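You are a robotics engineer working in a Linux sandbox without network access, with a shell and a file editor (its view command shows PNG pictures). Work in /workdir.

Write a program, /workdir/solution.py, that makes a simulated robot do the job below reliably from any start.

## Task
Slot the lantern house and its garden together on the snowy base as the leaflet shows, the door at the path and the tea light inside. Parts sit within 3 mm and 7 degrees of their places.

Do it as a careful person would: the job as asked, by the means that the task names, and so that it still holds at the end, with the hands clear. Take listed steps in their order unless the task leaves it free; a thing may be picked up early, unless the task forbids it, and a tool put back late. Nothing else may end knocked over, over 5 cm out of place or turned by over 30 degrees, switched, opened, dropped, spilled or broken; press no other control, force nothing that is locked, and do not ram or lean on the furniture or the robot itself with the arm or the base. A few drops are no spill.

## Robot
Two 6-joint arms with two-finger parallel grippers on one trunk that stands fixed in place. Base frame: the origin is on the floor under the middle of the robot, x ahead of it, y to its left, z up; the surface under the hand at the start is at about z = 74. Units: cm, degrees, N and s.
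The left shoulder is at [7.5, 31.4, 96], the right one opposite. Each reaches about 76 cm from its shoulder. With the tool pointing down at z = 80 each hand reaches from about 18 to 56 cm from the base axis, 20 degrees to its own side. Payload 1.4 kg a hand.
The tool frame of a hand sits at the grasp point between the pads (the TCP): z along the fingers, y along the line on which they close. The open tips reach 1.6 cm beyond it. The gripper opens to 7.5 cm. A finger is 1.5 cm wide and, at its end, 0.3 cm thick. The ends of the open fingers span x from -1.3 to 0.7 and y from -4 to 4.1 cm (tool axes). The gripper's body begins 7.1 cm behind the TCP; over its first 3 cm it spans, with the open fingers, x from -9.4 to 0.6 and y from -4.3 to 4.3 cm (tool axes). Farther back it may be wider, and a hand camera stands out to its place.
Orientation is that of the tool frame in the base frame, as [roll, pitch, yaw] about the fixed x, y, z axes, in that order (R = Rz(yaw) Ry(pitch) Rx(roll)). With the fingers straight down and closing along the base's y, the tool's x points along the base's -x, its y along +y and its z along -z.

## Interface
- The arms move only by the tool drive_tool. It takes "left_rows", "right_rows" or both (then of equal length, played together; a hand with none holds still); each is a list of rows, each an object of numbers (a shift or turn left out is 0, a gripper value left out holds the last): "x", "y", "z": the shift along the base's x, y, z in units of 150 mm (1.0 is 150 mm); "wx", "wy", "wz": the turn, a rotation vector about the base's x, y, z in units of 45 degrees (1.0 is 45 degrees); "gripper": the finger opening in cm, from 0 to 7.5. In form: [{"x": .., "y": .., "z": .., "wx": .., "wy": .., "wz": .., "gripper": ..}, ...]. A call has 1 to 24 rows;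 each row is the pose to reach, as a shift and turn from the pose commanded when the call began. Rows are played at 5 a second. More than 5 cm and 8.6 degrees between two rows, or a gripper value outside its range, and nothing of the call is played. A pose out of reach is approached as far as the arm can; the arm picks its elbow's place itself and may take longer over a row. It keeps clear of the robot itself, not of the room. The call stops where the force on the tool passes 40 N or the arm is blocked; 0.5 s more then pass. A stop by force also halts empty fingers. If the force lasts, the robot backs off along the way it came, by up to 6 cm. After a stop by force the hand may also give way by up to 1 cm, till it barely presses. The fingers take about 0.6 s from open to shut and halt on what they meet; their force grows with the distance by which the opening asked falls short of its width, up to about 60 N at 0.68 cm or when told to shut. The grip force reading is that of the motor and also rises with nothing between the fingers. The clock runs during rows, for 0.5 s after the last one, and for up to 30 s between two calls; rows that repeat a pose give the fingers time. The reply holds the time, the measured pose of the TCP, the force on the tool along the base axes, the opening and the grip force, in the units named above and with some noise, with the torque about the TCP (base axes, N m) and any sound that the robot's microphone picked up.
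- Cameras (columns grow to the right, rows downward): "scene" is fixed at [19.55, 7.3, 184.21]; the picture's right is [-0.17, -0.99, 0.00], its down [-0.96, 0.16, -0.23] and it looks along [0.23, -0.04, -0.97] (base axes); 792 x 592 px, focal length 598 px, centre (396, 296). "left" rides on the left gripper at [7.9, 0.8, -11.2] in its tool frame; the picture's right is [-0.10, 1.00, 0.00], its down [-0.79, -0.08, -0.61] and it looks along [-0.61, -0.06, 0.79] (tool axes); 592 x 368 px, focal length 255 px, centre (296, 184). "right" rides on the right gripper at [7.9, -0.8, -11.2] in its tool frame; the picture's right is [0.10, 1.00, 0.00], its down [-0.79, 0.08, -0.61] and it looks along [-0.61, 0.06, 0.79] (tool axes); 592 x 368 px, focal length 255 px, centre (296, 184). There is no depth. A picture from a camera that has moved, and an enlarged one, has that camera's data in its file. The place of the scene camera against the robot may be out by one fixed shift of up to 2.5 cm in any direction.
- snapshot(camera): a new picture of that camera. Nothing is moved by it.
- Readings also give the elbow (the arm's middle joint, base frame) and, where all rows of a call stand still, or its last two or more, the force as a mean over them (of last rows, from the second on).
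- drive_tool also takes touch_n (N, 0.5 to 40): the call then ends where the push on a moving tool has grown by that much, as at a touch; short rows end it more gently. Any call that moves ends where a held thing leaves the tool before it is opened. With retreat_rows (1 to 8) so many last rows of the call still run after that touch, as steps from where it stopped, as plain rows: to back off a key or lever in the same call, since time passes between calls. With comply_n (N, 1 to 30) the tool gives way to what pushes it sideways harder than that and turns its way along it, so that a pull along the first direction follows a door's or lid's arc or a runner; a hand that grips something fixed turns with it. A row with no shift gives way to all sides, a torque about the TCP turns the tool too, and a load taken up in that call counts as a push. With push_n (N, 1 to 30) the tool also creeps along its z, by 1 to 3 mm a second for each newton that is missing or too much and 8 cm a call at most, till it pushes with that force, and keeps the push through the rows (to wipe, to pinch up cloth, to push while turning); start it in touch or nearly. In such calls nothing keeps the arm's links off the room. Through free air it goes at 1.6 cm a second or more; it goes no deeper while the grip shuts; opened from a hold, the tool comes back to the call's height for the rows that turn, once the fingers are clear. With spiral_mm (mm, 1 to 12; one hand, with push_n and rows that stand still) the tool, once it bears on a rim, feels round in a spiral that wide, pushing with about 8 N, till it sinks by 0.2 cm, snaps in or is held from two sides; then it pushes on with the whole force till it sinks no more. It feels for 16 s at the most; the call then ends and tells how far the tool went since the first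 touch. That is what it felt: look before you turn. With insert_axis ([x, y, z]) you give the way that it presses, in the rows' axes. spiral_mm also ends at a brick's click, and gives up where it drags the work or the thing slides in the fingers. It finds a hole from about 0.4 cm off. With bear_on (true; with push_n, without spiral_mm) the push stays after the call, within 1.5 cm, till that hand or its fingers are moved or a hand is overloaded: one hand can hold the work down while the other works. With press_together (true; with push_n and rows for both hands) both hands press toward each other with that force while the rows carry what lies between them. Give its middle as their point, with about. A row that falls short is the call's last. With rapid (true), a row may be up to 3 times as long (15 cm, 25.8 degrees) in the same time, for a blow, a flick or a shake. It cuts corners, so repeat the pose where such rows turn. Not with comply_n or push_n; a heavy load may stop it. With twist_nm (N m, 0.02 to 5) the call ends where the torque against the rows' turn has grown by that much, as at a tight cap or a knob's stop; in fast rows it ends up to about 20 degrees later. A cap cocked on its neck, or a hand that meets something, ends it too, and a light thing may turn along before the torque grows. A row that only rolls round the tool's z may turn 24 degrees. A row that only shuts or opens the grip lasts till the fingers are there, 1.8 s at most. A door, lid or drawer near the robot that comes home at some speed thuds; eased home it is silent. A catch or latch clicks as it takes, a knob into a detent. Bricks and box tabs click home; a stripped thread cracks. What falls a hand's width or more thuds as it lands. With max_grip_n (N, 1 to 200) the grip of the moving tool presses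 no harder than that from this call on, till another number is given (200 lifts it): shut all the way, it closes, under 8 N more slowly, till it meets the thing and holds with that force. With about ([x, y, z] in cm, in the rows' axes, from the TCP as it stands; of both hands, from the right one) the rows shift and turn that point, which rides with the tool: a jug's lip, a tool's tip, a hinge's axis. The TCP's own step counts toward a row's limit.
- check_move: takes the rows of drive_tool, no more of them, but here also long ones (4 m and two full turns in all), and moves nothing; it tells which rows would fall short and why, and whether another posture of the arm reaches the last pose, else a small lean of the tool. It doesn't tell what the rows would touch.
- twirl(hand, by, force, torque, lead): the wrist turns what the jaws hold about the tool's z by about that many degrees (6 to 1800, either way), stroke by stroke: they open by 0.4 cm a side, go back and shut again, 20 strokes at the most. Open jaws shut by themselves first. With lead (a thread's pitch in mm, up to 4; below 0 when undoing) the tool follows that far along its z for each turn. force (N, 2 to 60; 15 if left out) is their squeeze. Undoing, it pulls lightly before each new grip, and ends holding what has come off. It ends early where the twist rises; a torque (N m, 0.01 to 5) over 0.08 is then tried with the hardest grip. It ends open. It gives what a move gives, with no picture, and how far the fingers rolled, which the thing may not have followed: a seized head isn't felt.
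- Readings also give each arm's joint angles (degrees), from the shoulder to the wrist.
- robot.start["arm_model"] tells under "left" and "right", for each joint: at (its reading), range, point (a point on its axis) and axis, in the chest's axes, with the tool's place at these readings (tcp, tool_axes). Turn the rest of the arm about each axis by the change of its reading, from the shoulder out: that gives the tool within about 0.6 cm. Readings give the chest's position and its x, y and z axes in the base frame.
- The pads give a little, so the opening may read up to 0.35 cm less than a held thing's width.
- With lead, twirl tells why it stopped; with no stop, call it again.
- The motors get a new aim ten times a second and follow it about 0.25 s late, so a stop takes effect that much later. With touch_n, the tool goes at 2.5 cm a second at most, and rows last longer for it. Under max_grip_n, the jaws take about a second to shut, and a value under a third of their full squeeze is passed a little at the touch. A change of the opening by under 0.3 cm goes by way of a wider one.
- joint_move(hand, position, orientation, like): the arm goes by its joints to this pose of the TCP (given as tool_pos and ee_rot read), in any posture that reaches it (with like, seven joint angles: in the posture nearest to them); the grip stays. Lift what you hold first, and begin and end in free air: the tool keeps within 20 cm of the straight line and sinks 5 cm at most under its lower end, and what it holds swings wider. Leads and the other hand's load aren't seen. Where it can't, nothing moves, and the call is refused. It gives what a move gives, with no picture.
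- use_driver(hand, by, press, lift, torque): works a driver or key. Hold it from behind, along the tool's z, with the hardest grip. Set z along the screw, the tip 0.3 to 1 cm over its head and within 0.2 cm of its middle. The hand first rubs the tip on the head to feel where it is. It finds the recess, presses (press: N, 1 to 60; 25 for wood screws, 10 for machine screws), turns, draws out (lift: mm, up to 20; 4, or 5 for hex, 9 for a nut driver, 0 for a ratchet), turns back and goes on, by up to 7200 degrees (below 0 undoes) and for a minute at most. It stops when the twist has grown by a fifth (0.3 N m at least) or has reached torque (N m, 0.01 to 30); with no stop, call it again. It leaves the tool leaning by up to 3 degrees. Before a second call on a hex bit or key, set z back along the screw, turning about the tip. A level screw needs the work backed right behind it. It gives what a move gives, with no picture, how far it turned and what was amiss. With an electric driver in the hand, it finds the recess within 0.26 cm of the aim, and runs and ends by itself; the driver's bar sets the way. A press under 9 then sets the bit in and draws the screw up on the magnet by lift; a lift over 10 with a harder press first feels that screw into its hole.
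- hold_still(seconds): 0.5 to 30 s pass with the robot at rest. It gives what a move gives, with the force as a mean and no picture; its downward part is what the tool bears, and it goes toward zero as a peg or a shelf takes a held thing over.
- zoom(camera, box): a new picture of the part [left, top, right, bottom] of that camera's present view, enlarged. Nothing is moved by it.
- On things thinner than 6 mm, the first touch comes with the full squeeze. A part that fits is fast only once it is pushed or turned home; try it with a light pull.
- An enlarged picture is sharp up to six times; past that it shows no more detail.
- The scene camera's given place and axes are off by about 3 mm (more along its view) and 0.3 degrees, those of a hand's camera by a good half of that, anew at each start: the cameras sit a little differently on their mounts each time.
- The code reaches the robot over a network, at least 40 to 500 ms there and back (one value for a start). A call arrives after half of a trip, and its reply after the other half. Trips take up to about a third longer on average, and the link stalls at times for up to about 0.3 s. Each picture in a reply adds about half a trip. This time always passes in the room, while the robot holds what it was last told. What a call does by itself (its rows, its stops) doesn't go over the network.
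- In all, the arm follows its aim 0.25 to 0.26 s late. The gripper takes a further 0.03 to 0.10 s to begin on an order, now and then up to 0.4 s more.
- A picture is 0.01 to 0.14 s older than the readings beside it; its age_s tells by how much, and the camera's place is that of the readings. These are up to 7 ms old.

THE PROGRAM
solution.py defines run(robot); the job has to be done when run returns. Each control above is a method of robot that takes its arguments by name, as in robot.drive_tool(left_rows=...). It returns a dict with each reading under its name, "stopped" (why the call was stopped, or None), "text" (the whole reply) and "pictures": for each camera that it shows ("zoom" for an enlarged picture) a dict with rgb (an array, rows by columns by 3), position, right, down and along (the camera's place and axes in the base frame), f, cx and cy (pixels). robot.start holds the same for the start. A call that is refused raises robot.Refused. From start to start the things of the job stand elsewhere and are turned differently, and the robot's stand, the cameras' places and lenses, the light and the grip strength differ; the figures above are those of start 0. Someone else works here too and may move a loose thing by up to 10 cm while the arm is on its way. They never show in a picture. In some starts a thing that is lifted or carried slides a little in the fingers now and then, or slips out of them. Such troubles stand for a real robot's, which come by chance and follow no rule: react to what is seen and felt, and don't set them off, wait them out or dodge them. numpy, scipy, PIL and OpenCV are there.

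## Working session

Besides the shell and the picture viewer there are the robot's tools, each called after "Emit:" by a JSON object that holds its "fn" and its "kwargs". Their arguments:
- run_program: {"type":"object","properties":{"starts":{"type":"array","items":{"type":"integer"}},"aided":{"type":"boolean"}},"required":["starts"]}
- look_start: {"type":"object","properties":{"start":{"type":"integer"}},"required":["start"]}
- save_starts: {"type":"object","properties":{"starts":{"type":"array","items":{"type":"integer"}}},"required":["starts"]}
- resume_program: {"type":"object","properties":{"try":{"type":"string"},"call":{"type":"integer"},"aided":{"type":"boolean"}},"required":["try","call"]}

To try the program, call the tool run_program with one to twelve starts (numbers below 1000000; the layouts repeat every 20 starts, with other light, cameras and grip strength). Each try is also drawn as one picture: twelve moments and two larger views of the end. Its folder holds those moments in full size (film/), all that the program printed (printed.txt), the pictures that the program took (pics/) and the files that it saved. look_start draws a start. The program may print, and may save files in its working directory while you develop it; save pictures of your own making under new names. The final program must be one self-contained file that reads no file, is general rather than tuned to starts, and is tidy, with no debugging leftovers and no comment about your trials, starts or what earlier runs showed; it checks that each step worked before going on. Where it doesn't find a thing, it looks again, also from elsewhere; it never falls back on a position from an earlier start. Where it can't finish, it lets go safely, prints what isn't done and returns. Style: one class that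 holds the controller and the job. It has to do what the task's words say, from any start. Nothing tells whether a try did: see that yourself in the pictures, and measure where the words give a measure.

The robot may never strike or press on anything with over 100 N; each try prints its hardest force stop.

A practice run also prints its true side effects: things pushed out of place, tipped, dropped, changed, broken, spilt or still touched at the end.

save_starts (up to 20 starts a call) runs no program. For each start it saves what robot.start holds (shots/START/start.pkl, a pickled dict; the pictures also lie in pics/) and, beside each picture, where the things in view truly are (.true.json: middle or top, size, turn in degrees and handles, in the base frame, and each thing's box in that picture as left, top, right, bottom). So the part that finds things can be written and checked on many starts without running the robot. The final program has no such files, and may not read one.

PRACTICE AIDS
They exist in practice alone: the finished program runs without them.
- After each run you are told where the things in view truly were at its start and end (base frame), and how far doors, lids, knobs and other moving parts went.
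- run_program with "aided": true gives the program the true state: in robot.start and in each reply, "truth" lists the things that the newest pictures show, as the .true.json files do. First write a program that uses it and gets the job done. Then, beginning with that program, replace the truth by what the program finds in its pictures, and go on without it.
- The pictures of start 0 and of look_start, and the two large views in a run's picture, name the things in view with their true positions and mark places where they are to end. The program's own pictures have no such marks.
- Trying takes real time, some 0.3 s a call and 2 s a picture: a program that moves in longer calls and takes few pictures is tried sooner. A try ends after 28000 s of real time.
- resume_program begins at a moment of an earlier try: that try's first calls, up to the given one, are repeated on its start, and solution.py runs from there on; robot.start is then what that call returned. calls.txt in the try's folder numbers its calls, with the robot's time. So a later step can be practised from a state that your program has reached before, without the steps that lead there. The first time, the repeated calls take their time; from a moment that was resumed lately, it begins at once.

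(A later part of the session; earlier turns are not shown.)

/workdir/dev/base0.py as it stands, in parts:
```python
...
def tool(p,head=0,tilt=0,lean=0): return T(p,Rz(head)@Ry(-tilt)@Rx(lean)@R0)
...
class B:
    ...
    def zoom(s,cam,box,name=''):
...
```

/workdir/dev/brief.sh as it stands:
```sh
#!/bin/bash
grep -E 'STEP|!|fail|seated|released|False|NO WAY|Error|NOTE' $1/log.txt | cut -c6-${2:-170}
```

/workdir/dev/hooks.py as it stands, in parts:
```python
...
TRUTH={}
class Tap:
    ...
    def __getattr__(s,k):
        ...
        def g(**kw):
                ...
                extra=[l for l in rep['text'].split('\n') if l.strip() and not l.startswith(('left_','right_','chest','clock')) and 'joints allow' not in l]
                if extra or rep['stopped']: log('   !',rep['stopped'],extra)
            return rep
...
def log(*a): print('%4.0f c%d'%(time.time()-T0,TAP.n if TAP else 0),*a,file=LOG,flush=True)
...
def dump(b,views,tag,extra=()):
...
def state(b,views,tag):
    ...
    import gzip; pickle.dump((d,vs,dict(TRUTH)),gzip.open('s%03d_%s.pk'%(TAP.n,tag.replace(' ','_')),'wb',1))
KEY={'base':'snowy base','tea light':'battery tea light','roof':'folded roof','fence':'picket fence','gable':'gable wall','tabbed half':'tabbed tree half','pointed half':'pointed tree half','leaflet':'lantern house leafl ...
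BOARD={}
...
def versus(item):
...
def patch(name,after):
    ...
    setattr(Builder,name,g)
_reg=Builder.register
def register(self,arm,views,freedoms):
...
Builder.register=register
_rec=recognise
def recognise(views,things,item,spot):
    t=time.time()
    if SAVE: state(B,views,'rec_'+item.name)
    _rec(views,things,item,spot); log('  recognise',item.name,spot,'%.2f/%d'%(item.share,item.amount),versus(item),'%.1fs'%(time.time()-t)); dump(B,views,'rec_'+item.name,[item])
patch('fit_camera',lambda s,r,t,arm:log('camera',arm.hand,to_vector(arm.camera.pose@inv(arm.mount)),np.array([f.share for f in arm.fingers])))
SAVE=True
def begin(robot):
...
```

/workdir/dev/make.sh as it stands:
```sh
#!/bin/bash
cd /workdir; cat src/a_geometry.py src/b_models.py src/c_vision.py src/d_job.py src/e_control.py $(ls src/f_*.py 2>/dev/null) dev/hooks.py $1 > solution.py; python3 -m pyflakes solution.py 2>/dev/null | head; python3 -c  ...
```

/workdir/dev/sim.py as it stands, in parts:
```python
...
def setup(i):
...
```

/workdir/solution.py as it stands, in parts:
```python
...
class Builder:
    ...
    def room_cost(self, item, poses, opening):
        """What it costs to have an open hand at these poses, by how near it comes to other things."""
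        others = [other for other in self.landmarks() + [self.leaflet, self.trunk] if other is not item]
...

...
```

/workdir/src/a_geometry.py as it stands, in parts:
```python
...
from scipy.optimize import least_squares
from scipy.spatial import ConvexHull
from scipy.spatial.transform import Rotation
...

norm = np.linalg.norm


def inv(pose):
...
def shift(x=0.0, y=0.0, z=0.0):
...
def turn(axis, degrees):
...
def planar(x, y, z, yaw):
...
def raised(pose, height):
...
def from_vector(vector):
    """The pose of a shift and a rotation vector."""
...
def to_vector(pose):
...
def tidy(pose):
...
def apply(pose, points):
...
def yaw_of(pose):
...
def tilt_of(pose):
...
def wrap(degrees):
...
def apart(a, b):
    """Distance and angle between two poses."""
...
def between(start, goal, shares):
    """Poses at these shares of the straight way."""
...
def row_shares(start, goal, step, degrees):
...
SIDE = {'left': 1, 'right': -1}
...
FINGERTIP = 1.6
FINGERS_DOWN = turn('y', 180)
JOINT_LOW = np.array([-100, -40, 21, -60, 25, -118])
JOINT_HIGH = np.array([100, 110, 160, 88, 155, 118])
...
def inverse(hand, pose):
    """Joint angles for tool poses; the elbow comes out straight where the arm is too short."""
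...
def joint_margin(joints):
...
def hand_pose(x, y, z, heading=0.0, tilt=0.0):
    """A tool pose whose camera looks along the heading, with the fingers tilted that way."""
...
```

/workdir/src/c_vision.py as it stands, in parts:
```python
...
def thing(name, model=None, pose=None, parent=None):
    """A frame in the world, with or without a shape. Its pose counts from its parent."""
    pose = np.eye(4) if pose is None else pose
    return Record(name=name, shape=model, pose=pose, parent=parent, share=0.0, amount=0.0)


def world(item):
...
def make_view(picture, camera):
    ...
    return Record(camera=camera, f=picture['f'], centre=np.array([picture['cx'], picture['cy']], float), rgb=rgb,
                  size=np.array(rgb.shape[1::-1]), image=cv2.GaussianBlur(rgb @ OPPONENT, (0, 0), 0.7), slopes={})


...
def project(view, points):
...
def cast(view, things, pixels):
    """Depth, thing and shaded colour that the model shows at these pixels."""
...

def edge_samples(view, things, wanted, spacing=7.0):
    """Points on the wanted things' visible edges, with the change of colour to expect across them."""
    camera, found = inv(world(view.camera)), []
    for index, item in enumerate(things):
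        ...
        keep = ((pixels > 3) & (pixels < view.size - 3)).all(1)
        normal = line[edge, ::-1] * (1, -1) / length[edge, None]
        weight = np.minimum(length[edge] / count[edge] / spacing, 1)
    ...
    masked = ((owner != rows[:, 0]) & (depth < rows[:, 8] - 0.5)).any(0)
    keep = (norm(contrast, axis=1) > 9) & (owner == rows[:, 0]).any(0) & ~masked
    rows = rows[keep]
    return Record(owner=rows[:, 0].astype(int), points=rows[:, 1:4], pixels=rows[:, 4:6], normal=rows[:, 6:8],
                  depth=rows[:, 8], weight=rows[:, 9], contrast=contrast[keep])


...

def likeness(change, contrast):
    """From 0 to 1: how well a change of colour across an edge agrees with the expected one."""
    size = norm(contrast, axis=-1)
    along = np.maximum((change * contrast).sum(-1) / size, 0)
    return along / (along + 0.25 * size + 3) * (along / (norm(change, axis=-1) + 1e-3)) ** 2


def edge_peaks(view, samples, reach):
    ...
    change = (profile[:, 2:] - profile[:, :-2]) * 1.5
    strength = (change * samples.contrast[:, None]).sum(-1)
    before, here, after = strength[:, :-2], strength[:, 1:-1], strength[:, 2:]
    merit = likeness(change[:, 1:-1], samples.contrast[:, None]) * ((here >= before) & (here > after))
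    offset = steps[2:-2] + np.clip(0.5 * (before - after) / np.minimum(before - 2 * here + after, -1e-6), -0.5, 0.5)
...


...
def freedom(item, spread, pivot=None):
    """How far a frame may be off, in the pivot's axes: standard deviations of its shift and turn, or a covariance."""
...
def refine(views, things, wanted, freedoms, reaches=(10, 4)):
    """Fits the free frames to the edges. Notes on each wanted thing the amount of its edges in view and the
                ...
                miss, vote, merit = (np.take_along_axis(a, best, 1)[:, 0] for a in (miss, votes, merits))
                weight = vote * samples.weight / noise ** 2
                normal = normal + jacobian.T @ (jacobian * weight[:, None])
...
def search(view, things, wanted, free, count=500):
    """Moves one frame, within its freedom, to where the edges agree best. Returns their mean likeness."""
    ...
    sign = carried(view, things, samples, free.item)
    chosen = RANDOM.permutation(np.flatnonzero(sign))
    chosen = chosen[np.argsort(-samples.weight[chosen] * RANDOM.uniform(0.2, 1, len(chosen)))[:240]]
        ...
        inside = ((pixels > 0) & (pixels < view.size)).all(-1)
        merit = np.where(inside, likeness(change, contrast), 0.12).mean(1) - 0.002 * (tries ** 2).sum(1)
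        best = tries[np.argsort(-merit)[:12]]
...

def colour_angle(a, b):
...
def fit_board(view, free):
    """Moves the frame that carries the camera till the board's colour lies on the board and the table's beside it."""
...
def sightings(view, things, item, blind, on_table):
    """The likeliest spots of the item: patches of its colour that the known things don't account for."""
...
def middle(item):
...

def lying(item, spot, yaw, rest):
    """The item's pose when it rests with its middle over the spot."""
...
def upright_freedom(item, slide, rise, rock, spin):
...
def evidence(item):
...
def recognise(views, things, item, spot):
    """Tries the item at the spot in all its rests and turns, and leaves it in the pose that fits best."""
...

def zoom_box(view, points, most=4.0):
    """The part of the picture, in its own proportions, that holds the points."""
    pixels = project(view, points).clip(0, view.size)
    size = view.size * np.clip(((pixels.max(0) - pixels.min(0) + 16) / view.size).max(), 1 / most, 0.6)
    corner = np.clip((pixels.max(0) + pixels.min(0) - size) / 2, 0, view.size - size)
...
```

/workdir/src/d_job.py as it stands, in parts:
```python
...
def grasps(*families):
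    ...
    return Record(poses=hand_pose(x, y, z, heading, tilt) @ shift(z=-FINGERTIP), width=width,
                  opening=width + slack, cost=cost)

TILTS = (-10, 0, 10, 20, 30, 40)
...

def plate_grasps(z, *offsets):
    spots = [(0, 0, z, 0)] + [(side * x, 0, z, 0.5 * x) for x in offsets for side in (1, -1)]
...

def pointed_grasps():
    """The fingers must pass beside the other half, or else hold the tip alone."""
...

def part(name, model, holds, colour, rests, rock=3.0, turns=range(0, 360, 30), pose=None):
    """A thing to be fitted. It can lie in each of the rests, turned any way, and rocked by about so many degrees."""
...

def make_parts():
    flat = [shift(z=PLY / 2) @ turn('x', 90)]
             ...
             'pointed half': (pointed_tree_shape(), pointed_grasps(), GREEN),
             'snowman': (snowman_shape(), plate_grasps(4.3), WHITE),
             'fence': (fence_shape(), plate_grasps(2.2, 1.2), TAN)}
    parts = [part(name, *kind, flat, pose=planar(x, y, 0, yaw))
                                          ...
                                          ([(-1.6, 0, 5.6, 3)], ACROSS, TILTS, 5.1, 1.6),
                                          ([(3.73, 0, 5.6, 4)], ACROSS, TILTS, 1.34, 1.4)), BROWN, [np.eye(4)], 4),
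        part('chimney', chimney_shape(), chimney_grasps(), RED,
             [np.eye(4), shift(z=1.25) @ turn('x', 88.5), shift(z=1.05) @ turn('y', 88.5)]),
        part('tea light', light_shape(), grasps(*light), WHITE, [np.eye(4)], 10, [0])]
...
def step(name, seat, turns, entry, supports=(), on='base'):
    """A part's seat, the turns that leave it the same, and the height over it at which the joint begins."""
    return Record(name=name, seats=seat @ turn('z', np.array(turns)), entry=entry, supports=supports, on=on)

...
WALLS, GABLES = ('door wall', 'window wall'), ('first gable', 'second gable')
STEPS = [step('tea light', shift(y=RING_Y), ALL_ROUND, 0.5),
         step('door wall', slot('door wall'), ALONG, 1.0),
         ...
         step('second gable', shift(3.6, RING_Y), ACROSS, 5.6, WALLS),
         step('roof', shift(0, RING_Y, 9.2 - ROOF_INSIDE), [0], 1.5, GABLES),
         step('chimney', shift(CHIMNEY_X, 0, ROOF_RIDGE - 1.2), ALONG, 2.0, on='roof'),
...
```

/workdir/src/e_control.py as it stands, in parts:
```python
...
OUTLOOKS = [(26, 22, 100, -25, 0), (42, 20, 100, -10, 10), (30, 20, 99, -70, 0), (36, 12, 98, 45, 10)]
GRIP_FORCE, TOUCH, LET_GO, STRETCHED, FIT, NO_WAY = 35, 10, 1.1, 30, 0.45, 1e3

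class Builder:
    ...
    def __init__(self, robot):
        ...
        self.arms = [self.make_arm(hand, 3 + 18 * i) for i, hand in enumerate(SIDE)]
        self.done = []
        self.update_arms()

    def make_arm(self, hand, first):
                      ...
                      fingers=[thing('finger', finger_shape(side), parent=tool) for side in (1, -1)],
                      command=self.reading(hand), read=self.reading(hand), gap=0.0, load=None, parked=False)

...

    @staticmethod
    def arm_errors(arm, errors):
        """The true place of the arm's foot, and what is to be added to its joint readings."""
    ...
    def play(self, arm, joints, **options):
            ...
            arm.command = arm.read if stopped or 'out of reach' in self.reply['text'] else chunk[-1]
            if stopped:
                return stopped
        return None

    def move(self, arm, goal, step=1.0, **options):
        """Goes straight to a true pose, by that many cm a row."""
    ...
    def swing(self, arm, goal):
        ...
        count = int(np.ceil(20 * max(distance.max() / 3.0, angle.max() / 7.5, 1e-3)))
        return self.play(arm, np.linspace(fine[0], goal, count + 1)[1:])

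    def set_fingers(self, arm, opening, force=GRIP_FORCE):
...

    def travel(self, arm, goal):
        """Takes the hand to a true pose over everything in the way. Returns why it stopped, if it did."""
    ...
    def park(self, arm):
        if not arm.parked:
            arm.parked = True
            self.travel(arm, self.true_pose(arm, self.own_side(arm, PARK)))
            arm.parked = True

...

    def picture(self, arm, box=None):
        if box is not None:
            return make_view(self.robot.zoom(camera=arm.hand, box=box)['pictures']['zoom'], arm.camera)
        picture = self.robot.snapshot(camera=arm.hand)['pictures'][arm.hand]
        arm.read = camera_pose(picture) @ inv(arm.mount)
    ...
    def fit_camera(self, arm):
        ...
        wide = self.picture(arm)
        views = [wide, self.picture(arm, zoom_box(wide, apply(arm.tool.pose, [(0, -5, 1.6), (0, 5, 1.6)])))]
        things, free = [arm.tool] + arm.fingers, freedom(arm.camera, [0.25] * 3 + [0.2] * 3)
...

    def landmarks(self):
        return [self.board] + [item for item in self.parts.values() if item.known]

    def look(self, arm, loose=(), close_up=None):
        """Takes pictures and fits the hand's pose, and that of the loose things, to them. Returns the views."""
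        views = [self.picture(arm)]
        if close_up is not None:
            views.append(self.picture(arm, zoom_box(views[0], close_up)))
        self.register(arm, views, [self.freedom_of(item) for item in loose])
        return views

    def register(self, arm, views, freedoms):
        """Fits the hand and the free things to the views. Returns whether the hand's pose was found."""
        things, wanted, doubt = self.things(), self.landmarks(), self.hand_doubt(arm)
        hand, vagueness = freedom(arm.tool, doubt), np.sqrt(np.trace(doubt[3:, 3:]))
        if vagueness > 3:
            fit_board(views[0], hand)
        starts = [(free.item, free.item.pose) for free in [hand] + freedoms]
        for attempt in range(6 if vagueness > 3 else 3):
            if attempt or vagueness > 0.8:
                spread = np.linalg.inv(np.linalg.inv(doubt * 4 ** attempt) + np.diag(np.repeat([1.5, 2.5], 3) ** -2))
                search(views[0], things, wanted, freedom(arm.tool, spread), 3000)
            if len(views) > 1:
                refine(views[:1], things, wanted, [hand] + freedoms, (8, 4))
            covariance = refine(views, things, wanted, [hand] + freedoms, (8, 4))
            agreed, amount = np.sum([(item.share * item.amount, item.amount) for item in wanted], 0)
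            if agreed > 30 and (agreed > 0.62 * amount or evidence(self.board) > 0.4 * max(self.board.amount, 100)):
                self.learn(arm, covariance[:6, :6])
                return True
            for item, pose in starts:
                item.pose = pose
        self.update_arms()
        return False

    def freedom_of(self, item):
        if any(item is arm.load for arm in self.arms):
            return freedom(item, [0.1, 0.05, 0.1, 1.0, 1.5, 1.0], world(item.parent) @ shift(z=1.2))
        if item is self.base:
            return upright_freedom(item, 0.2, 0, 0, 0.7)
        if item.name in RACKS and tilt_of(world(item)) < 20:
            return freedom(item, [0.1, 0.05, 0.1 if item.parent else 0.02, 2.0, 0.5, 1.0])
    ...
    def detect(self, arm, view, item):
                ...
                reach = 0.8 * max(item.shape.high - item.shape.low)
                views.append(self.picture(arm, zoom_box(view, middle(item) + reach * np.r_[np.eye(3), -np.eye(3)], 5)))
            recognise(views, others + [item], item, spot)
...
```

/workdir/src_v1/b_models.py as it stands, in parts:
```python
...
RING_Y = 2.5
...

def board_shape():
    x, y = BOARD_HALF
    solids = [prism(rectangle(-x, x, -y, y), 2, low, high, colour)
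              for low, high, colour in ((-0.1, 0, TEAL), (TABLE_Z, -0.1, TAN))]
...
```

View /tmp/m.png

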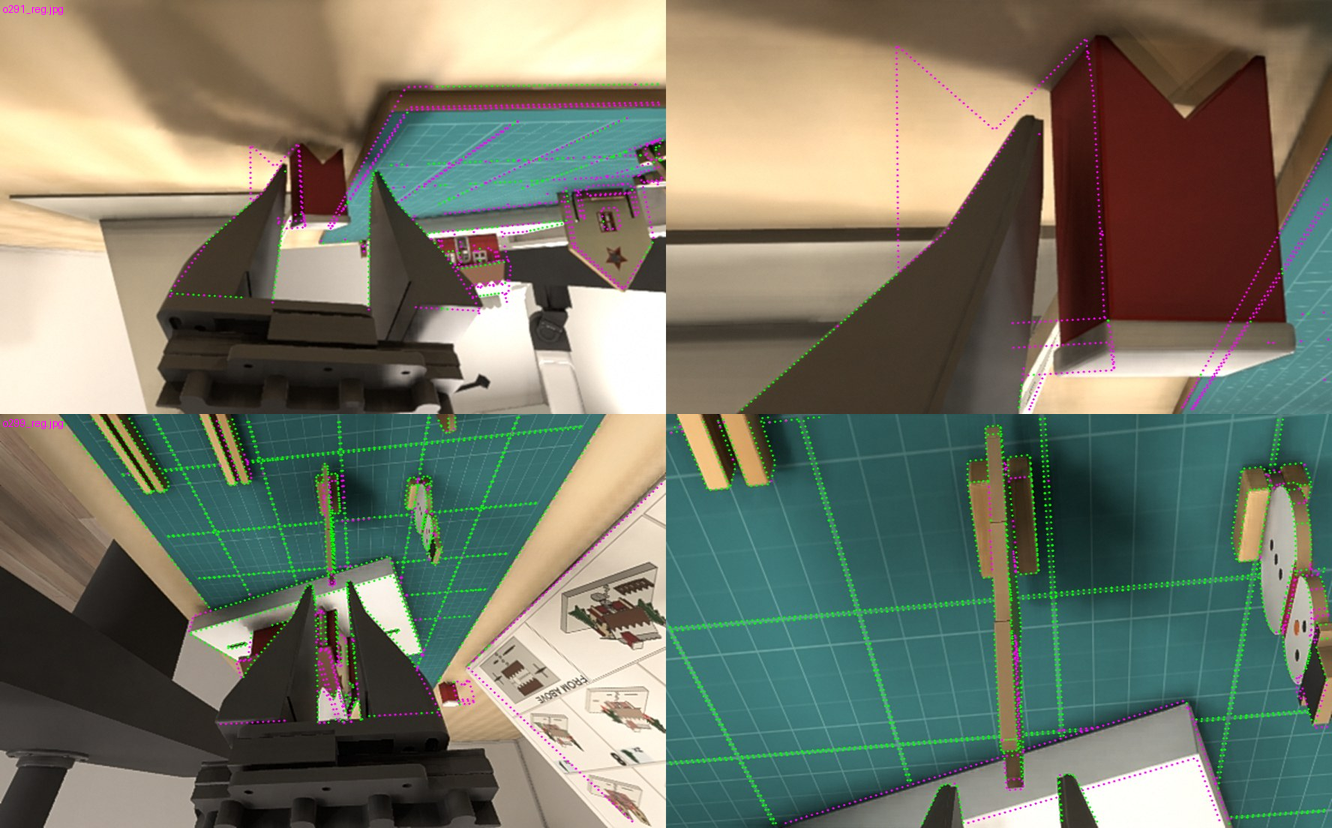

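```bash
cd /workdir; python3 - <<'E'
s=open('src/c_vision.py').read()
s=s.replace("share=0.0, amount=0.0)","share=0.0, amount=0.0, flat=False)")
s=s.replace("(0, 0), 0.7), slopes={})","(0, 0), 0.7),\n                  slopes={}, enlarged=None)")
s=s.replace('''def edge_samples(view, things, wanted, spacing=7.0):
    """Points on the wanted things' visible edges, with the change of colour to expect across them."""
''','''def edge_on(view, item):
    way = (inv(world(item)) @ world(view.camera))[:3, 3] - (item.shape.low + item.shape.high) / 2
    return item.flat and abs(way[1]) < 0.2 * norm(way)


def edge_samples(view, things, wanted, spacing=7.0):
    """Points on the wanted things' visible edges, with the change of colour to expect across them.
    Between faces of one colour the light decides which is the brighter, so the change may go either way."""
''')
s=s.replace('''        normal = line[edge, ::-1]''','''        if view.enlarged is not None:
            keep &= ((pixels < view.enlarged[:2]) | (pixels > view.enlarged[2:])).any(1)
        normal = line[edge, ::-1]''')
s=s.replace('''    keep = (norm(contrast, axis=1) > 9) & (owner == rows[:, 0]).any(0) & ~masked
    rows = rows[keep]
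''','''    either = (colour_angle(colour, colour[0]) < 0.01).all(0)
    outline = np.ptp(np.minimum(depth[1:3], 200), axis=0) > 0.4
    keep = ((norm(contrast, axis=1) > 9) | either & outline) & (owner == rows[:, 0]).any(0) & ~masked
    contrast[either] = np.maximum(abs(contrast[either]), (25, 0, 0))
    rows = rows[keep]
    trusted = np.array([not edge_on(view, item) for item in things])[rows[:, 0].astype(int)]
''')
s=s.replace("weight=rows[:, 9], contrast=contrast[keep])","weight=rows[:, 9], contrast=contrast[keep], either=either[keep], trusted=trusted)")
s=s.replace('''def likeness(change, contrast):
    """From 0 to 1: how well a change of colour across an edge agrees with the expected one."""
    size = norm(contrast, axis=-1)
    along = np.maximum((change * contrast).sum(-1) / size, 0)
    return along / (along + 0.25 * size + 3) * (along / (norm(change, axis=-1) + 1e-3)) ** 2
''','''def likeness(change, contrast, either):
    """How strong a change of colour is in the expected way, and from 0 to 1 how well it agrees."""
    size = norm(contrast, axis=-1)
    along = (change * contrast).sum(-1) / size
    along = np.maximum(along, -along * either)
    return along, along / (along + 0.25 * size + 3) * (along / (norm(change, axis=-1) + 1e-3)) ** 2
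''')
s=s.replace('''    strength = (change * samples.contrast[:, None]).sum(-1)
''','''    strength, merit = likeness(change, samples.contrast[:, None], samples.either[:, None])
''')
s=s.replace("merit = likeness(change[:, 1:-1], samples.contrast[:, None]) * ((here","merit = merit[:, 1:-1] * ((here")
s=s.replace("weight = vote * samples.weight / noise ** 2","weight = vote * samples.weight * samples.trusted / noise ** 2")
s=s.replace("merit = np.where(inside, likeness(change, contrast), 0.12).mean(1) - 0.002 * (tries ** 2).sum(1)","merit = np.where(inside, likeness(change, contrast, samples.either[chosen])[1], 0.12).mean(1)\n        merit -= 0.002 * (tries ** 2).sum(1)")
s=s.replace("np.flatnonzero(sign))","np.flatnonzero(sign * samples.trusted))")
s=s.replace('''def zoom_box''','''def compare_twin(view, things, item):
    """Weighs the item's pose against the turned one that looks nearly the same, and keeps the likelier."""
    fits, start = [], item.pose
    for yaw in (0, item.twin):
        item.pose = start @ turn('z', yaw)
        search(view, things, [item], upright_freedom(item, 0.3, 0.15, 2, 3), 300)
        refine([view], things, [item], [upright_freedom(item, 0.4, 0.2, 2, 3)], (6, 4))
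        fits.append((evidence(item), item.pose, item.share, item.amount))
    lead = item.lead + fits[0][0] - fits[1][0]
    item.lead, (_, item.pose, item.share, item.amount) = abs(lead), fits[int(lead < 0)]


def zoom_box''')
s=s.replace("def zoom_box(view, points, most=4.0):","def zoom_box(view, points):").replace(".max(), 1 / most, 0.6)",".max(), 1 / 5.5, 0.6)")
s=s.replace("def lying(item","def corners_of(item):\n    return apply(world(item), item.shape.corners)\n\n\ndef lying(item")
open('src/c_vision.py','w').write(s)

s=open('src/d_job.py').read()
a=s.index("def plate_grasps"); b=s.index("def pointed_grasps")
s=s[:a]+'''def plate_grasps(z, *offsets, edges=None):
    """By the faces; or else by the edges, given as a height and a width."""
    spots = [(0, 0, z, 0)] + [(side * x, 0, z, 0.5 * x) for x in offsets for side in (1, -1)]
    across = [([(0, 0, edges[0], 3)], ACROSS, TILTS, edges[1], 1.4)] if edges else []
    return grasps((spots, ALONG, TILTS, PLY, 1.4), *across)


'''+s[b:]
s=s.replace("opening=width + slack","opening=np.minimum(width + slack, 7.5)")
s=s.replace("plate_grasps(4.3), WHITE","plate_grasps(4.3, edges=(5.45, 1.2)), WHITE").replace("plate_grasps(2.2, 1.2), TAN","plate_grasps(2.2, 1.2, edges=(2.2, 6.68)), TAN")
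a=s.index("def part(name"); b=s.index("def make_parts")
s=s[:a]+'''def part(name, model, holds, colour, rests, rock=3.0, turns=range(0, 360, 30), twin=None, pose=None):
    """A thing to be fitted. It can lie in each of the rests, turned any way, and rocked by about so many degrees.
    Turned by its twin angle it looks nearly the same; its lead tells how sure its turn is."""
    item = thing(name, model, pose)
    item.grasps, item.colour, item.rests, item.rock, item.turns = holds, colour, rests, rock, turns
    item.known, item.flat, item.twin, item.lead = pose is not None, name in RACKS, twin, 0.0
    return item


'''+s[b:]
s=s.replace("BROWN, [np.eye(4)], 4),","BROWN, [np.eye(4)], 4, twin=180),").replace("turn('y', 88.5)]),","turn('y', 88.5)], twin=90),")
s=s.replace('''    return Record(name=name, seats=seat @ turn('z', np.array(turns)), entry=entry, supports=supports, on=on)''','''    seats = (seat[..., None, :, :] @ turn('z', np.array(turns))).reshape(-1, 4, 4)
    return Record(name=name, seats=seats, entry=entry, supports=supports, on=on)''')
open('src/d_job.py','w').write(s)

s=open('src/e_control.py').read()
s=s.replace("GRIP_FORCE, TOUCH, LET_GO, STRETCHED, FIT, NO_WAY = 35, 10, 1.1, 30, 0.45, 1e3",
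"WATCH_POSTS = [(x, y, 97) for x in (24, 35, 46) for y in (26, 38)]\nGRIP_FORCE, TOUCH, LET_GO, STRETCHED, NO_WAY = 35, 7, 1.1, 30, 1e3\nFITS, MISFITS, SURE_LEAD = 0.55, 0.3, 12")
s=s.replace("""            if stopped:
                return stopped
        return None

    def move""","""            if arm.load and arm.gap < max(arm.width - 0.7, 0.08) or arm.load and 'left the tool' in (stopped or ''):
                item, arm.load = arm.load, None
                item.parent, item.known = None, False
                raise InterruptedError(f'the {item.name} slipped out of the fingers')
            if stopped:
                return stopped
        return None

    def move""")
s=s.replace("gap=0.0, load=None,","gap=0.0, load=None, width=0.0,")
s=s.replace("""        return self.play(arm, np.linspace(fine[0], goal, count + 1)[1:])
""","""        if self.play(arm, np.linspace(fine[0], goal, count + 1)[1:]):
            raise InterruptedError(f'the {arm.hand} arm was stopped on its way')
""")
a=s.index("    def travel"); b=s.index("    @staticmethod\n    def own_side")
s=s[:a]+'''    def other(self, arm):
        return self.arms[arm is self.arms[0]]

    def within_limits(self, arm, poses):
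        return self.joints_for(arm, poses).clip(JOINT_LOW + 1, JOINT_HIGH - 1)

    def travel(self, arm, goal, alone=True):
        """Takes the hand over everything in the way to a true pose, or as near to it as the arm reaches."""
        if alone:
            self.park(self.other(arm))
        ends = np.array([self.aim(arm), self.true_pose(arm, self.within_limits(arm, goal))])
        lowest = np.min([apply(poses, model.corners)[..., 2].min(1) for model, poses in self.moving_bodies(arm, ends)], 0)
        near = norm(ends[0, :2, 3] - ends[1, :2, 3]) < 7 and apart(*ends)[1] < 20
        best = (-np.inf, None)
        for level in (0, 10.5, 14.5, 18, 22)[0 if near else 1:]:
            over = self.within_limits(arm, raised(ends, np.maximum(level - lowest, 0)))
            corners = np.array([inverse(arm.hand, arm.command), *over, self.within_limits(arm, goal)])
            poses = self.true_pose(arm, np.vstack([np.linspace(a, b, count) for a, b, count
                                                   in zip(corners, corners[1:], (6, 30, 6))]))
            gaps = self.room(self.moving_bodies(arm, poses), self.obstacles(arm))
            need = np.min([gap + 0.15 * apart(end, poses)[0] for gap, end in zip(gaps[[0, -1]], ends)], 0)
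            best = max(best, ((gaps - np.minimum(need, 1.8)).min(), corners), key=lambda trial: trial[0])
            if best[0] > -0.3:
                break
        if best[0] < -1.5:
            raise InterruptedError(f'the {arm.hand} hand has no free way')
        for before, corner in zip(best[1], best[1][1:]):
            if abs(corner - before).max() > 0.3:
                self.swing(arm, corner)

'''+s[b:]
s=s.replace("""            arm.parked = True
            self.travel(arm, self.true_pose(arm, self.own_side(arm, PARK)))
""","""            self.travel(arm, self.true_pose(arm, self.own_side(arm, PARK)), alone=False)
""")
s=s.replace('''    def picture(self, arm, box=None):
        if box is not None:
            return make_view(self.robot.zoom(camera=arm.hand, box=box)['pictures']['zoom'], arm.camera)
''','''    def close_up(self, arm, view, points):
        box = zoom_box(view, points)
        return make_view(self.robot.zoom(camera=arm.hand, box=box)['pictures']['zoom'], arm.camera)

    def picture(self, arm):
''')
s=s.replace("self.picture(arm, zoom_box(wide, apply(arm.tool.pose, [(0, -5, 1.6), (0, 5, 1.6)])))]","self.close_up(arm, wide, apply(arm.tool.pose, [(0, -5, 1.6), (0, 5, 1.6)]))]")
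a=s.index("    def landmarks")
s=s[:a]+'''    def landmarks(self):
        return [self.board] + [item for item in self.parts.values() if item.known]

    def loose_things(self):
        return [item for item in self.parts.values() if item.known and not item.parent and not self.in_rack(item)]

    @staticmethod
    def in_rack(item):
        return item.flat and not item.parent and tilt_of(item.pose) < 20

    def freedom_of(self, item, factor=1):
        if any(item is arm.load for arm in self.arms):
            spread = [0.1 * factor, 0.03, 0.1 * factor, 0.5, 1.5 * factor, 0.5]
            return freedom(item, spread, world(item.parent) @ shift(z=1.2))
        if item is self.base:
            return upright_freedom(item, 0.2 * factor, 0, 0, 0.7 * factor)
        if item.flat and tilt_of(world(item)) < 30:
            return freedom(item, np.array([0.06, 0.03, 0.12 if item.parent else 0.01, 1.0, 0.8, 0.5]) * factor)
        return upright_freedom(item, 0.2 * factor, 0.1 * factor, 1.5 * factor, 2.0 * factor)

    def register(self, arm, view, loose):
        """Fits the hand and the loose things to a wide view. Returns the hand's freedom, or None if nothing fits."""
        things, wanted, doubt = self.things(), self.landmarks(), self.hand_doubt(arm)
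        hand, vagueness = freedom(arm.tool, doubt), np.sqrt(np.trace(doubt[3:, 3:]))
        freedoms = [hand] + [self.freedom_of(item) for item in loose]
        if vagueness > 3:
            fit_board(view, hand)
        starts = [(free.item, free.item.pose) for free in freedoms]
        for attempt in range(6 if vagueness > 3 else 3):
            if attempt or vagueness > 0.8:
                spread = np.linalg.inv(np.linalg.inv(doubt * 4 ** attempt) + np.diag(np.repeat([1.5, 2.5], 3) ** -2))
                search(view, things, wanted, freedom(arm.tool, spread), 3000)
            hand.covariance = refine([view], things, wanted, freedoms, (8, 4))[:6, :6]
            agreed, amount = np.sum([(item.share * item.amount, item.amount) for item in wanted], 0)
            if agreed > 25 and max(agreed / amount, self.board.share - 0.08) > (0.62 if vagueness > 1.5 else 0.5):
                return hand
            for item, pose in starts:
                item.pose = pose
        self.update_arms()
        return None

    def look(self, arm, loose, points=None):
        """Takes a picture, and a close-up of the points, and fits the hand's pose and the loose things' to them.
        Returns the wide view, or None if it shows too little that is known."""
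        view = self.picture(arm)
        hand = self.register(arm, view, [item for item in loose if points is None or not item.parent])
        if hand is None:
            return None
        if points is not None:
            things, wanted = self.things(), self.landmarks()
            views, view.enlarged = [view, self.close_up(arm, view, points)], np.array(zoom_box(view, points))
            hand.covariance = refine(views, things, wanted, [hand] + [self.freedom_of(item) for item in loose])[:6, :6]
            for item in loose:
                if item.share < 0.65 and item.amount > 20 and not edge_on(view, item):
                    self.look_harder(views, item)
            view.enlarged = None
        self.learn(arm, hand.covariance)
        return view

    def look_harder(self, views, item):
        """Tries whether the item fits better a little way off."""
        best = (evidence(item) + 0.15 * item.amount, item.pose, item.share, item.amount)
        start = item.pose
        for factor in (3, 7):
            item.pose = start
            search(views[-1], self.things(), [item], self.freedom_of(item, factor), 1000)
            refine(views, self.things(), [item], [self.freedom_of(item, 2)])
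            if item.share > FITS:
                best = max(best, (evidence(item), item.pose, item.share, item.amount), key=lambda fit: fit[0])
        _, item.pose, item.share, item.amount = best

    def check(self, arm, loose, points):
        """A close look that must find the first of the loose things, and the base if that is among them, in place."""
        if self.look(arm, loose, points) is None:
            raise InterruptedError(f'the {arm.hand} camera did not find its bearings')
        for item in loose:
            if (item is loose[0] or item is self.base) and item.share < MISFITS and item.amount > 30:
                raise InterruptedError(f'the {item.name} is not where it was')

    def watch(self, arm, item, pose):
        """Brings the other hand to where it best sees the face of the item at this pose. Returns that arm."""
        other, points = self.other(arm), apply(pose, item.shape.skin[::4])
        spots = apply(self.trunk.pose, np.array(WATCH_POSTS) * (1, SIDE[other.hand], 1))
        ways = points.mean(0) - spots
        tilts = np.degrees(np.arctan2(norm(ways[:, :2], axis=1) + 12, 6 - ways[:, 2])) - 27
        posts = hand_pose(*spots.T, np.degrees(np.arctan2(ways[:, 1], ways[:, 0])), tilts.clip(5, 45))
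        screens = [each for each in self.obstacles(other) if each is not item]
        merits = []
        for post, way in zip(posts, ways):
            view = Record(camera=thing('camera', pose=post @ other.camera.pose), f=1.0, centre=np.zeros(2))
            depth = cast(view, screens, project(view, points))[0]
            seen = np.mean(depth > apply(inv(view.camera.pose), points)[:, 2] - 0.3)
            facing = min(abs(way @ pose[:3, 1]) / norm(way), 0.6) if item.flat or item.twin == 180 else 0.6
            merits.append(seen * facing - norm(way) / 500)
        crowded = norm(spots[:, :2] - arm.tool.pose[:2, 3], axis=1) < 24
        merits = np.array(merits) - self.reach_cost(other, posts, 0) / 50 - crowded * NO_WAY
        if merits.max() < -1:
            raise InterruptedError(f'the {other.hand} hand has no place to watch from')
        if other.gap < 7:
            self.set_fingers(other, 7.5)
        self.travel(other, posts[merits.argmax()], alone=False)
        return other

    def on_table(self, points):
        ahead = apply(inv(self.trunk.pose), points)[:, 0]
        before_leaflet = apply(inv(self.leaflet.pose), points)
        return ((ahead > 18.5) & (abs(points[:, 0]) < 35) & (abs(points[:, 1]) < 48)
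                & ((before_leaflet[:, 0] < 0.5) | (abs(before_leaflet[:, 1]) > 21)))

    def detect(self, arm, view, item):
        """Searches the present view for a thing whose place is not known."""
        others = self.things()
        blind = [other for other in others if not any(other is mark for mark in self.landmarks())]
        for spot in sightings(view, others, item, blind, self.on_table):
            item.pose, item.lead, views = lying(item, spot, 0, item.rests[0]), 0.0, [view]
            if item is not self.base:
                reach = 0.8 * max(item.shape.high - item.shape.low)
                views.append(self.close_up(arm, view, middle(item) + reach * np.r_[np.eye(3), -np.eye(3)]))
            recognise(views, others + [item], item, spot)
            if item.share > 0.65 and item.amount > 45:
                item.known = True
                return

    def unsure(self, item):
        return item.twin and not item.parent and item.lead < SURE_LEAD

    def survey(self):
        """Looks over the table from several places, till every part has been found."""
        for count, (place, arm) in enumerate((place, arm) for place in OUTLOOKS for arm in self.arms):
            if not arm.load and arm.gap < 7:
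                self.set_fingers(arm, 7.5)
            self.travel(arm, self.true_pose(arm, self.own_side(arm, place)))
            view = self.look(arm, self.loose_things())
            if view is None:
                self.doubt[:3, :3] += np.diag([2.0, 2.0, 3.0]) ** 2
                continue
            if evidence(self.leaflet) < 8:
                search(view, self.things(), [self.leaflet], freedom(self.leaflet, [2.5, 4, 0, 0, 0, 8]), 2000)
                refine([view], self.things(), [self.leaflet], [freedom(self.leaflet, [1, 1, 0, 0, 0, 2])])
            for item in self.loose_things():
                item.known = item.share > MISFITS or item.amount < 12
            for item in self.parts.values():
                if not item.known:
                    self.detect(arm, view, item)
                if item.known and self.unsure(item) and item.amount > 12:
                    compare_twin(self.close_up(arm, view, corners_of(item)), self.things(), item)
            if count >= 3 and all(item.known and not self.unsure(item) for item in self.parts.values()):
                return

    def get_ready(self):
        """Spreads the arms, and finds how the cameras sit."""
        for arm in self.arms:
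            self.swing(arm, np.r_[self.own_side(arm, PARK)[0], inverse(arm.hand, arm.command)[1:]])
        for arm in self.arms:
            self.swing(arm, self.own_side(arm, AGAINST_WALL))
            self.fit_camera(arm)
'''
s=s.replace("        self.done = []\n","        self.frames = {**self.parts, 'board': self.board}\n")
open('src/e_control.py','w').write(s)
E
cat > src/f_handling.py <<'E'

    # ---- planning

    def reach_cost(self, arm, poses, rise):
        joints = self.joints_for(arm, np.stack([poses, raised(poses, rise)]))
        margin = np.minimum(joint_margin(joints), joints[..., 2] - STRETCHED).min(0)
        return np.where(margin > 3, 10 / np.maximum(margin, 3), NO_WAY)

    def room_cost(self, item, poses, opening):
        """What it costs to have an open hand at these poses, by how near it comes to other things."""
        others = [other for other in self.landmarks() + [self.leaflet, self.trunk] if other is not item]
        gap = self.room(self.hand_bodies(self.arms[0], poses, opening), others)
        return np.where(gap > 0.12, 2 * np.maximum(1 - gap, 0) ** 2, NO_WAY)

    def holder(self, item):
        return next((arm for arm in self.arms if arm.load is item), None)

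    def plan(self, item, goals, rise, start=None):
        """The cheapest way to bring the item to one of the goals, or None."""
        holds, holder = item.grasps, self.holder(item) if start is None else None
        if holder:
            holds = Record(poses=inv(item.pose)[None], width=np.array([holder.width]), opening=np.zeros(1))
            costs = np.array([[0.0 if arm is holder else NO_WAY] for arm in self.arms])
        else:
            picks = (world(item) if start is None else start) @ holds.poses
            costs = np.array([holds.cost + self.reach_cost(arm, picks, 3) for arm in self.arms])
            useful = np.flatnonzero(costs.min(0) < NO_WAY)
            if len(useful):
                costs[:, useful] += self.room_cost(item, picks[useful], holds.opening[useful])
        puts = goals[:, None] @ holds.poses
        costs = costs[:, None] + np.array([self.reach_cost(arm, puts, rise) for arm in self.arms])
        order = np.argsort(costs, axis=None)[:min((costs < NO_WAY).sum(), 600)]
        for batch in range(0, len(order), 100):
            hand, goal, grasp = np.unravel_index(order[batch:batch + 100], costs.shape)
            total = costs[hand, goal, grasp] + self.room_cost(item, puts[goal, grasp], holds.width[grasp] + LET_GO)
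            best = total.argmin()
            if total[best] < NO_WAY:
                return Record(cost=total[best], arm=self.arms[hand[best]], goal=goals[goal[best]],
                              grasp=holds.poses[grasp[best]], width=holds.width[grasp[best]],
                              opening=holds.opening[grasp[best]])
        return None

    def plan_step(self, step, start=None):
        return self.plan(self.parts[step.name], world(self.frames[step.on]) @ step.seats, step.entry + 1.5, start)

    def free_spots(self, item, keep_clear):
        """Level places on the board or the table with room round them, the handiest first."""
        spots = np.mgrid[-27:16:3, -39:40:3, :1].reshape(3, -1).T.astype(float)
        radius = norm(item.shape.high - item.shape.low) / 2
        taken = np.vstack([apply(world(other), other.shape.skin) for other in self.landmarks()[1:] if other is not item]
                          + [RACK_POINTS, keep_clear])
        room = KDTree(taken[:, :2]).query(spots[:, :2])[0] - radius
        level = abs((abs(spots[:, :2]) - BOARD_HALF).max(1)) > radius
        ahead = apply(inv(self.trunk.pose), spots)
        off_base = (abs(apply(inv(self.base.pose), spots)[:, :2]) > self.base.shape.high[:2]).any(1)
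        good = (room > 1.5) & level & off_base & (ahead[:, 0] > 21 + radius) & self.on_table(spots)
        order = np.argsort(norm(ahead[:, :2] - (34, 0), axis=1) / 6 - np.minimum(room, 5))
        return spots[order[good[order]], :2]

    def plan_halt(self, item, onward=None, keep_clear=np.zeros((0, 3))):
        """A step that sets the item down at a free spot, from which the onward step can be done; and its way."""
        best = (np.inf, None, None)
        for spot in self.free_spots(item, keep_clear)[:24:3]:
            for rest in item.rests:
                poses = np.array([lying(item, spot, yaw, rest) for yaw in item.turns])
                for pose in poses:
                    halt = step(item.name, pose, [0] if len(poses) > 1 else ALL_ROUND, 0.2, on='board')
                    way = self.plan_step(halt)
                    rest_of_way = way and (self.plan_step(onward, way.goal) if onward else way)
                    if rest_of_way:
                        best = min(best, (way.cost + rest_of_way.cost, halt, way), key=lambda trial: trial[0])
            if best[0] < 6:
                break
        return best

    def base_costs(self, poses):
        """How hard the building is to reach with the base at each of these poses."""
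        total = np.zeros(len(poses))
        for each in STEPS[1:]:
            item, costs = self.parts[each.name], []
            seats = (poses if each.on == 'base' else poses @ ROOF_SEAT)[:, None] @ each.seats
            for arm in self.arms:
                picks = item.grasps.cost + (self.reach_cost(arm, item.pose @ item.grasps.poses, 3) if item.flat else 0)
                some = np.argsort(picks)[:10]
                puts = self.reach_cost(arm, seats[:, :, None] @ item.grasps.poses[some], each.entry + 1.5)
                costs.append((puts + picks[some]).min((1, 2)))
            total += np.minimum(np.min(costs, 0), 30)
        return total

    def plan_slide(self):
        """A slide of the base to where both hands reach it well, or None if it lies well enough."""
        grid = np.mgrid[-9:4:2, -6:5:2, 0:360:15].reshape(3, -1)
        goals = planar(grid[0], grid[1], BASE_HEIGHT, grid[2])
        slots = apply(goals, [(x, y, 0) for x, y, _ in SLOTS.values()])
        ahead = apply(inv(self.trunk.pose) @ goals, self.base.shape.corners)[..., 0].min(1)
        goals = goals[(abs(slots[..., 0]).max(1) < BOARD_HALF[0] - 1) & (ahead > 22)]
        distance, angle = apart(self.base.pose, goals)
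        costs = self.base_costs(goals) + 2 + distance / 15 + angle / 120
        limit, best = self.base_costs(self.base.pose[None])[0], None
        fixed = np.vstack([RACK_POINTS] + [corners_of(item) for item in self.parts.values() if self.in_rack(item)])
        for cost, goal in sorted(zip(costs, goals), key=lambda trial: trial[0]):
            if cost >= limit:
                break
            path = between(self.base.pose, goal, np.linspace(0, 1, 13))

            def swept(points, path=path):
                gaps = (abs(apply(inv(path), points)[..., :2]) - self.base.shape.high[:2]).max(2).min(1)
                return gaps.min() < min(1.0, gaps[0] - 0.05) or gaps[-1] < 1.0

            if swept(fixed):
                continue
            blocking = [item for item in self.loose_things() if item is not self.base and swept(corners_of(item))]
            holds = self.base.grasps
            reach = np.array([holds.cost + self.reach_cost(arm, path[:, None] @ holds.poses, 3).max(0) for arm in self.arms])
            cost += 3 * len(blocking)
            for index in np.argsort(reach, axis=None)[:20]:
                hand, grasp = np.unravel_index(index, reach.shape)
                if cost + reach[hand, grasp] / 2 >= limit:
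                    break
                if self.room_cost(self.base, path @ holds.poses[grasp], holds.opening[grasp]).max() < NO_WAY:
                    limit = cost + reach[hand, grasp] / 2
                    best = Record(arm=self.arms[hand], path=path, blocking=blocking, grasp=holds.poses[grasp],
                                  width=holds.width[grasp], opening=holds.opening[grasp])
                    break
        return best

    # ---- handling

    def settle(self, arm, goal):
        """Makes up for the hand's miss of a pose. It arrives from above, so the joints rub as in the descent to come."""
        start = self.aim(arm)
        aim = tidy(goal @ inv(arm.tool.pose) @ start)
        way = [between(start, raised(aim, 0.7), row_shares(start, raised(aim, 0.7), 1.0, 3)), raised(aim, [0.7, 0.35, 0])]
        self.play(arm, self.within_limits(arm, np.concatenate(way)))

    def feel_to(self, arm, goal, step=0.4):
        """Shifts the hand to the goal's place unless it touches something. Returns the distance left."""
        for _ in range(2):
            before = arm.tool.pose[:3, 3]
            stopped = self.move(arm, shift(*(goal[:3, 3] - before)) @ self.aim(arm), step, touch_n=TOUCH)
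            if not stopped or norm(arm.tool.pose[:3, 3] - before) < 0.15:
                break
        return norm(goal[:3, 3] - arm.tool.pose[:3, 3])

    def rise(self, arm, height):
        self.move(arm, raised(self.aim(arm), height), 0.6)

    def grip(self, item, way):
        """Closes the fingers on the item as planned."""
        arm = way.arm

        def over(height):
            pick = world(item) @ way.grasp
            up = np.array([0, 0, 1]) - pick[2, 1] * pick[:3, 1]
            return shift(*up * height / up[2]) @ pick

        height = corners_of(item)[:, 2].max() + 0.8 - apply(over(0), [(0, 0, FINGERTIP)])[0, 2]
        self.park(self.other(arm))
        self.travel(arm, over(height + 5))
        self.set_fingers(arm, way.opening)
        self.check(arm, [item], corners_of(item))
        self.travel(arm, over(height + 1))
        self.move(arm, over(height))
        for _ in range(4):
            self.check(arm, [item], corners_of(item) if item is not self.base else apply(over(0), 3 * AROUND))
            miss = to_vector(inv(over(height)) @ arm.tool.pose)
            if abs(miss[1]) < 0.07 and norm(miss[:3]) < 0.2 and norm(miss[3:]) < 1.2:
                break
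            self.settle(arm, over(height))
        left = self.feel_to(arm, over(0))
        if left < 0.35:
            self.look(arm, [] if item.flat else [item], apply(over(0), 3 * AROUND))
            self.set_fingers(arm, 0)
            if max(way.width - 0.45, 0.1) < arm.gap < way.width + 0.2:
                slide = to_vector(inv(arm.tool.pose @ shift(z=1.2)) @ over(0) @ shift(z=1.2)) * [1, 0, 1, 0, 1, 0]
                item.pose = tidy(shift(z=1.2) @ from_vector(slide) @ shift(z=-1.2) @ inv(way.grasp))
                item.parent, arm.load, arm.width = arm.tool, item, way.width
                return
            self.set_fingers(arm, way.opening)
        self.move(arm, over(height))
        item.lead = 0.0
        raise InterruptedError(f'the fingers missed the {item.name}')

    def take(self, item, way, lift):
        self.grip(item, way)
        if self.feel_to(way.arm, raised(way.arm.tool.pose, lift), 0.3) > 0.6:
            self.let_go(way.arm, None)
            raise InterruptedError(f'the {item.name} did not come free')

    def let_go(self, arm, parent):
        item, arm.load = arm.load, None
        item.parent, item.pose = parent, tidy(inv(world(parent)) @ world(item) if parent else world(item))
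        self.set_fingers(arm, arm.width + LET_GO)
        self.rise(arm, corners_of(item)[:, 2].max() + 1.2 - apply(arm.tool.pose, [(0, 0, FINGERTIP)])[0, 2])

    def put(self, step, way):
        """Lines the held part up over its seat, lowers it home and lets it go."""
        arm, item, on = way.arm, way.arm.load, self.frames[step.on]
        seat, height = inv(world(on)) @ way.goal, step.entry + 0.45
        fixed = [self.parts[name] for name in (('base', step.on, *step.supports) if on is not self.board else ())]
        fixed = list({each.name: each for each in fixed}.values())

        def over(level, offset=(0, 0)):
            return raised(world(on) @ seat @ shift(*offset), level) @ inv(item.pose)

        def scene():
            return np.vstack([corners_of(item), apply(world(on) @ seat, item.shape.corners)])

        self.travel(arm, over(height + 6))
        self.check(arm, fixed, scene())
        self.travel(arm, over(height + 1.5))
        watcher = self.watch(arm, item, raised(world(on) @ seat, height / 2))
        for offset in FUMBLES:
            self.move(arm, over(height + 0.5))
            for count in range(5):
                self.check(arm, fixed + ([] if item.flat else [item]), scene())
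                if count == 0:
                    self.look(watcher, [item], scene())
                miss = to_vector(inv(over(height, offset) @ item.pose) @ world(item))
                log('  hover', miss)
                if norm(miss[:2]) < 0.06 and abs(miss[2]) < 0.2 and norm(miss[3:]) < 1.0:
                    break
                self.settle(arm, over(height, offset))
            if self.feel_to(arm, over(0.25, offset)) < 0.2:
                self.feel_to(arm, over(-0.3, offset), 0.12)
            log('  seated', to_vector(inv(world(on) @ seat) @ world(item)), 'F', self.reply[arm.hand + '_force'])
            if arm.tool.pose[2, 3] - over(0)[2, 3] < 0.3:
                item.pose = inv(arm.tool.pose) @ world(on) @ seat
                self.let_go(arm, None if on is self.board else on)
                self.look(arm, fixed + [item], corners_of(item))
                self.look(watcher, [item], corners_of(item))
                log('  released', to_vector(inv(world(on) @ seat) @ world(item)), '%.2f' % item.share)
                return
            self.rise(arm, over(height)[2, 3] - arm.tool.pose[2, 3])
        raise InterruptedError(f'the {item.name} did not go in')

    def deliver(self, step, way):
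        item = self.parts[step.name]
        log('STEP', step.name, step.on, way.arm.hand, '%.1f' % way.cost, to_vector(way.grasp @ shift(z=FINGERTIP) @ FINGERS_DOWN))
        if not way.arm.load:
            self.take(item, way, step.entry + 1.0 if item.parent else 2.0)
        self.put(step, way)

    # ---- the job

    def sits(self, step):
        """Whether the part was last seen in its place."""
        item = self.parts[step.name]
        if not item.known or item.parent is not self.frames[step.on]:
            return False
        centre = (item.shape.low + item.shape.high) / 2
        offset = norm(apply(step.seats, [centre])[:, 0] - apply(item.pose, [centre]), axis=1)
        angle = apart(step.seats, item.pose)[1] if len(item.turns) > 1 else tilt_of(item.pose)
        return bool(((offset < 0.28) & (angle < 6)).any())

    def place_base(self):
        """Slides the base to where both hands can work on it. Returns whether it lies there."""
        slide = self.plan_slide()
        if slide is None:
            return True
        log('STEP slide', slide.arm.hand, to_vector(slide.path[0]), to_vector(slide.path[-1]), [i.name for i in slide.blocking])
        if slide.blocking:
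            swept = apply(slide.path, self.base.shape.skin).reshape(-1, 3)
            _, halt, way = self.plan_halt(slide.blocking[0], keep_clear=swept)
            if way is None:
                raise RuntimeError(f'the {slide.blocking[0].name} is in the way of the base')
            self.deliver(halt, way)
            return False
        arm = slide.arm
        self.grip(self.base, slide)
        path = between(world(self.base), slide.path[-1], row_shares(world(self.base), slide.path[-1], 0.8, 3))
        self.play(arm, self.within_limits(arm, raised(path @ inv(self.base.pose), 0.05)))
        self.let_go(arm, None)
        self.base.pose = planar(*self.base.pose[:2, 3], BASE_HEIGHT, yaw_of(self.base.pose))
        self.rise(arm, 5)
        self.check(arm, [self.base], corners_of(self.base))
        return False

    def fit(self, step):
        """One try at a step, or at getting its part to where it can be done from. Returns whether the part sits."""
        item = self.parts[step.name]
        if not item.known:
            raise InterruptedError(f'the {item.name} was not found')
        way, halt = self.plan_step(step), None
        if not item.flat and (way is None or way.cost > 8):
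            cost, halt, detour = self.plan_halt(item, step)
            step, way = (halt, detour) if way is None or cost < way.cost else (step, way)
        if way is None:
            raise InterruptedError(f'no hand can bring the {item.name} to its place')
        self.deliver(step, way)
        return step is not halt and self.sits(step)

    def persist(self, name, action):
        """Repeats an action till it reports success, and looks round again whenever it was upset."""
        for _ in range(7):
            try:
                if action():
                    return
            except InterruptedError as trouble:
                print(f'{trouble}; looking again')
                log('NOTE', trouble)
                self.survey()
        raise RuntimeError(f'the {name} could not be put in place')

    def build(self):
        self.get_ready()
        self.survey()
        self.persist('base', self.place_base)
        for each in STEPS:
            self.persist(each.name, lambda: self.fit(each))
E
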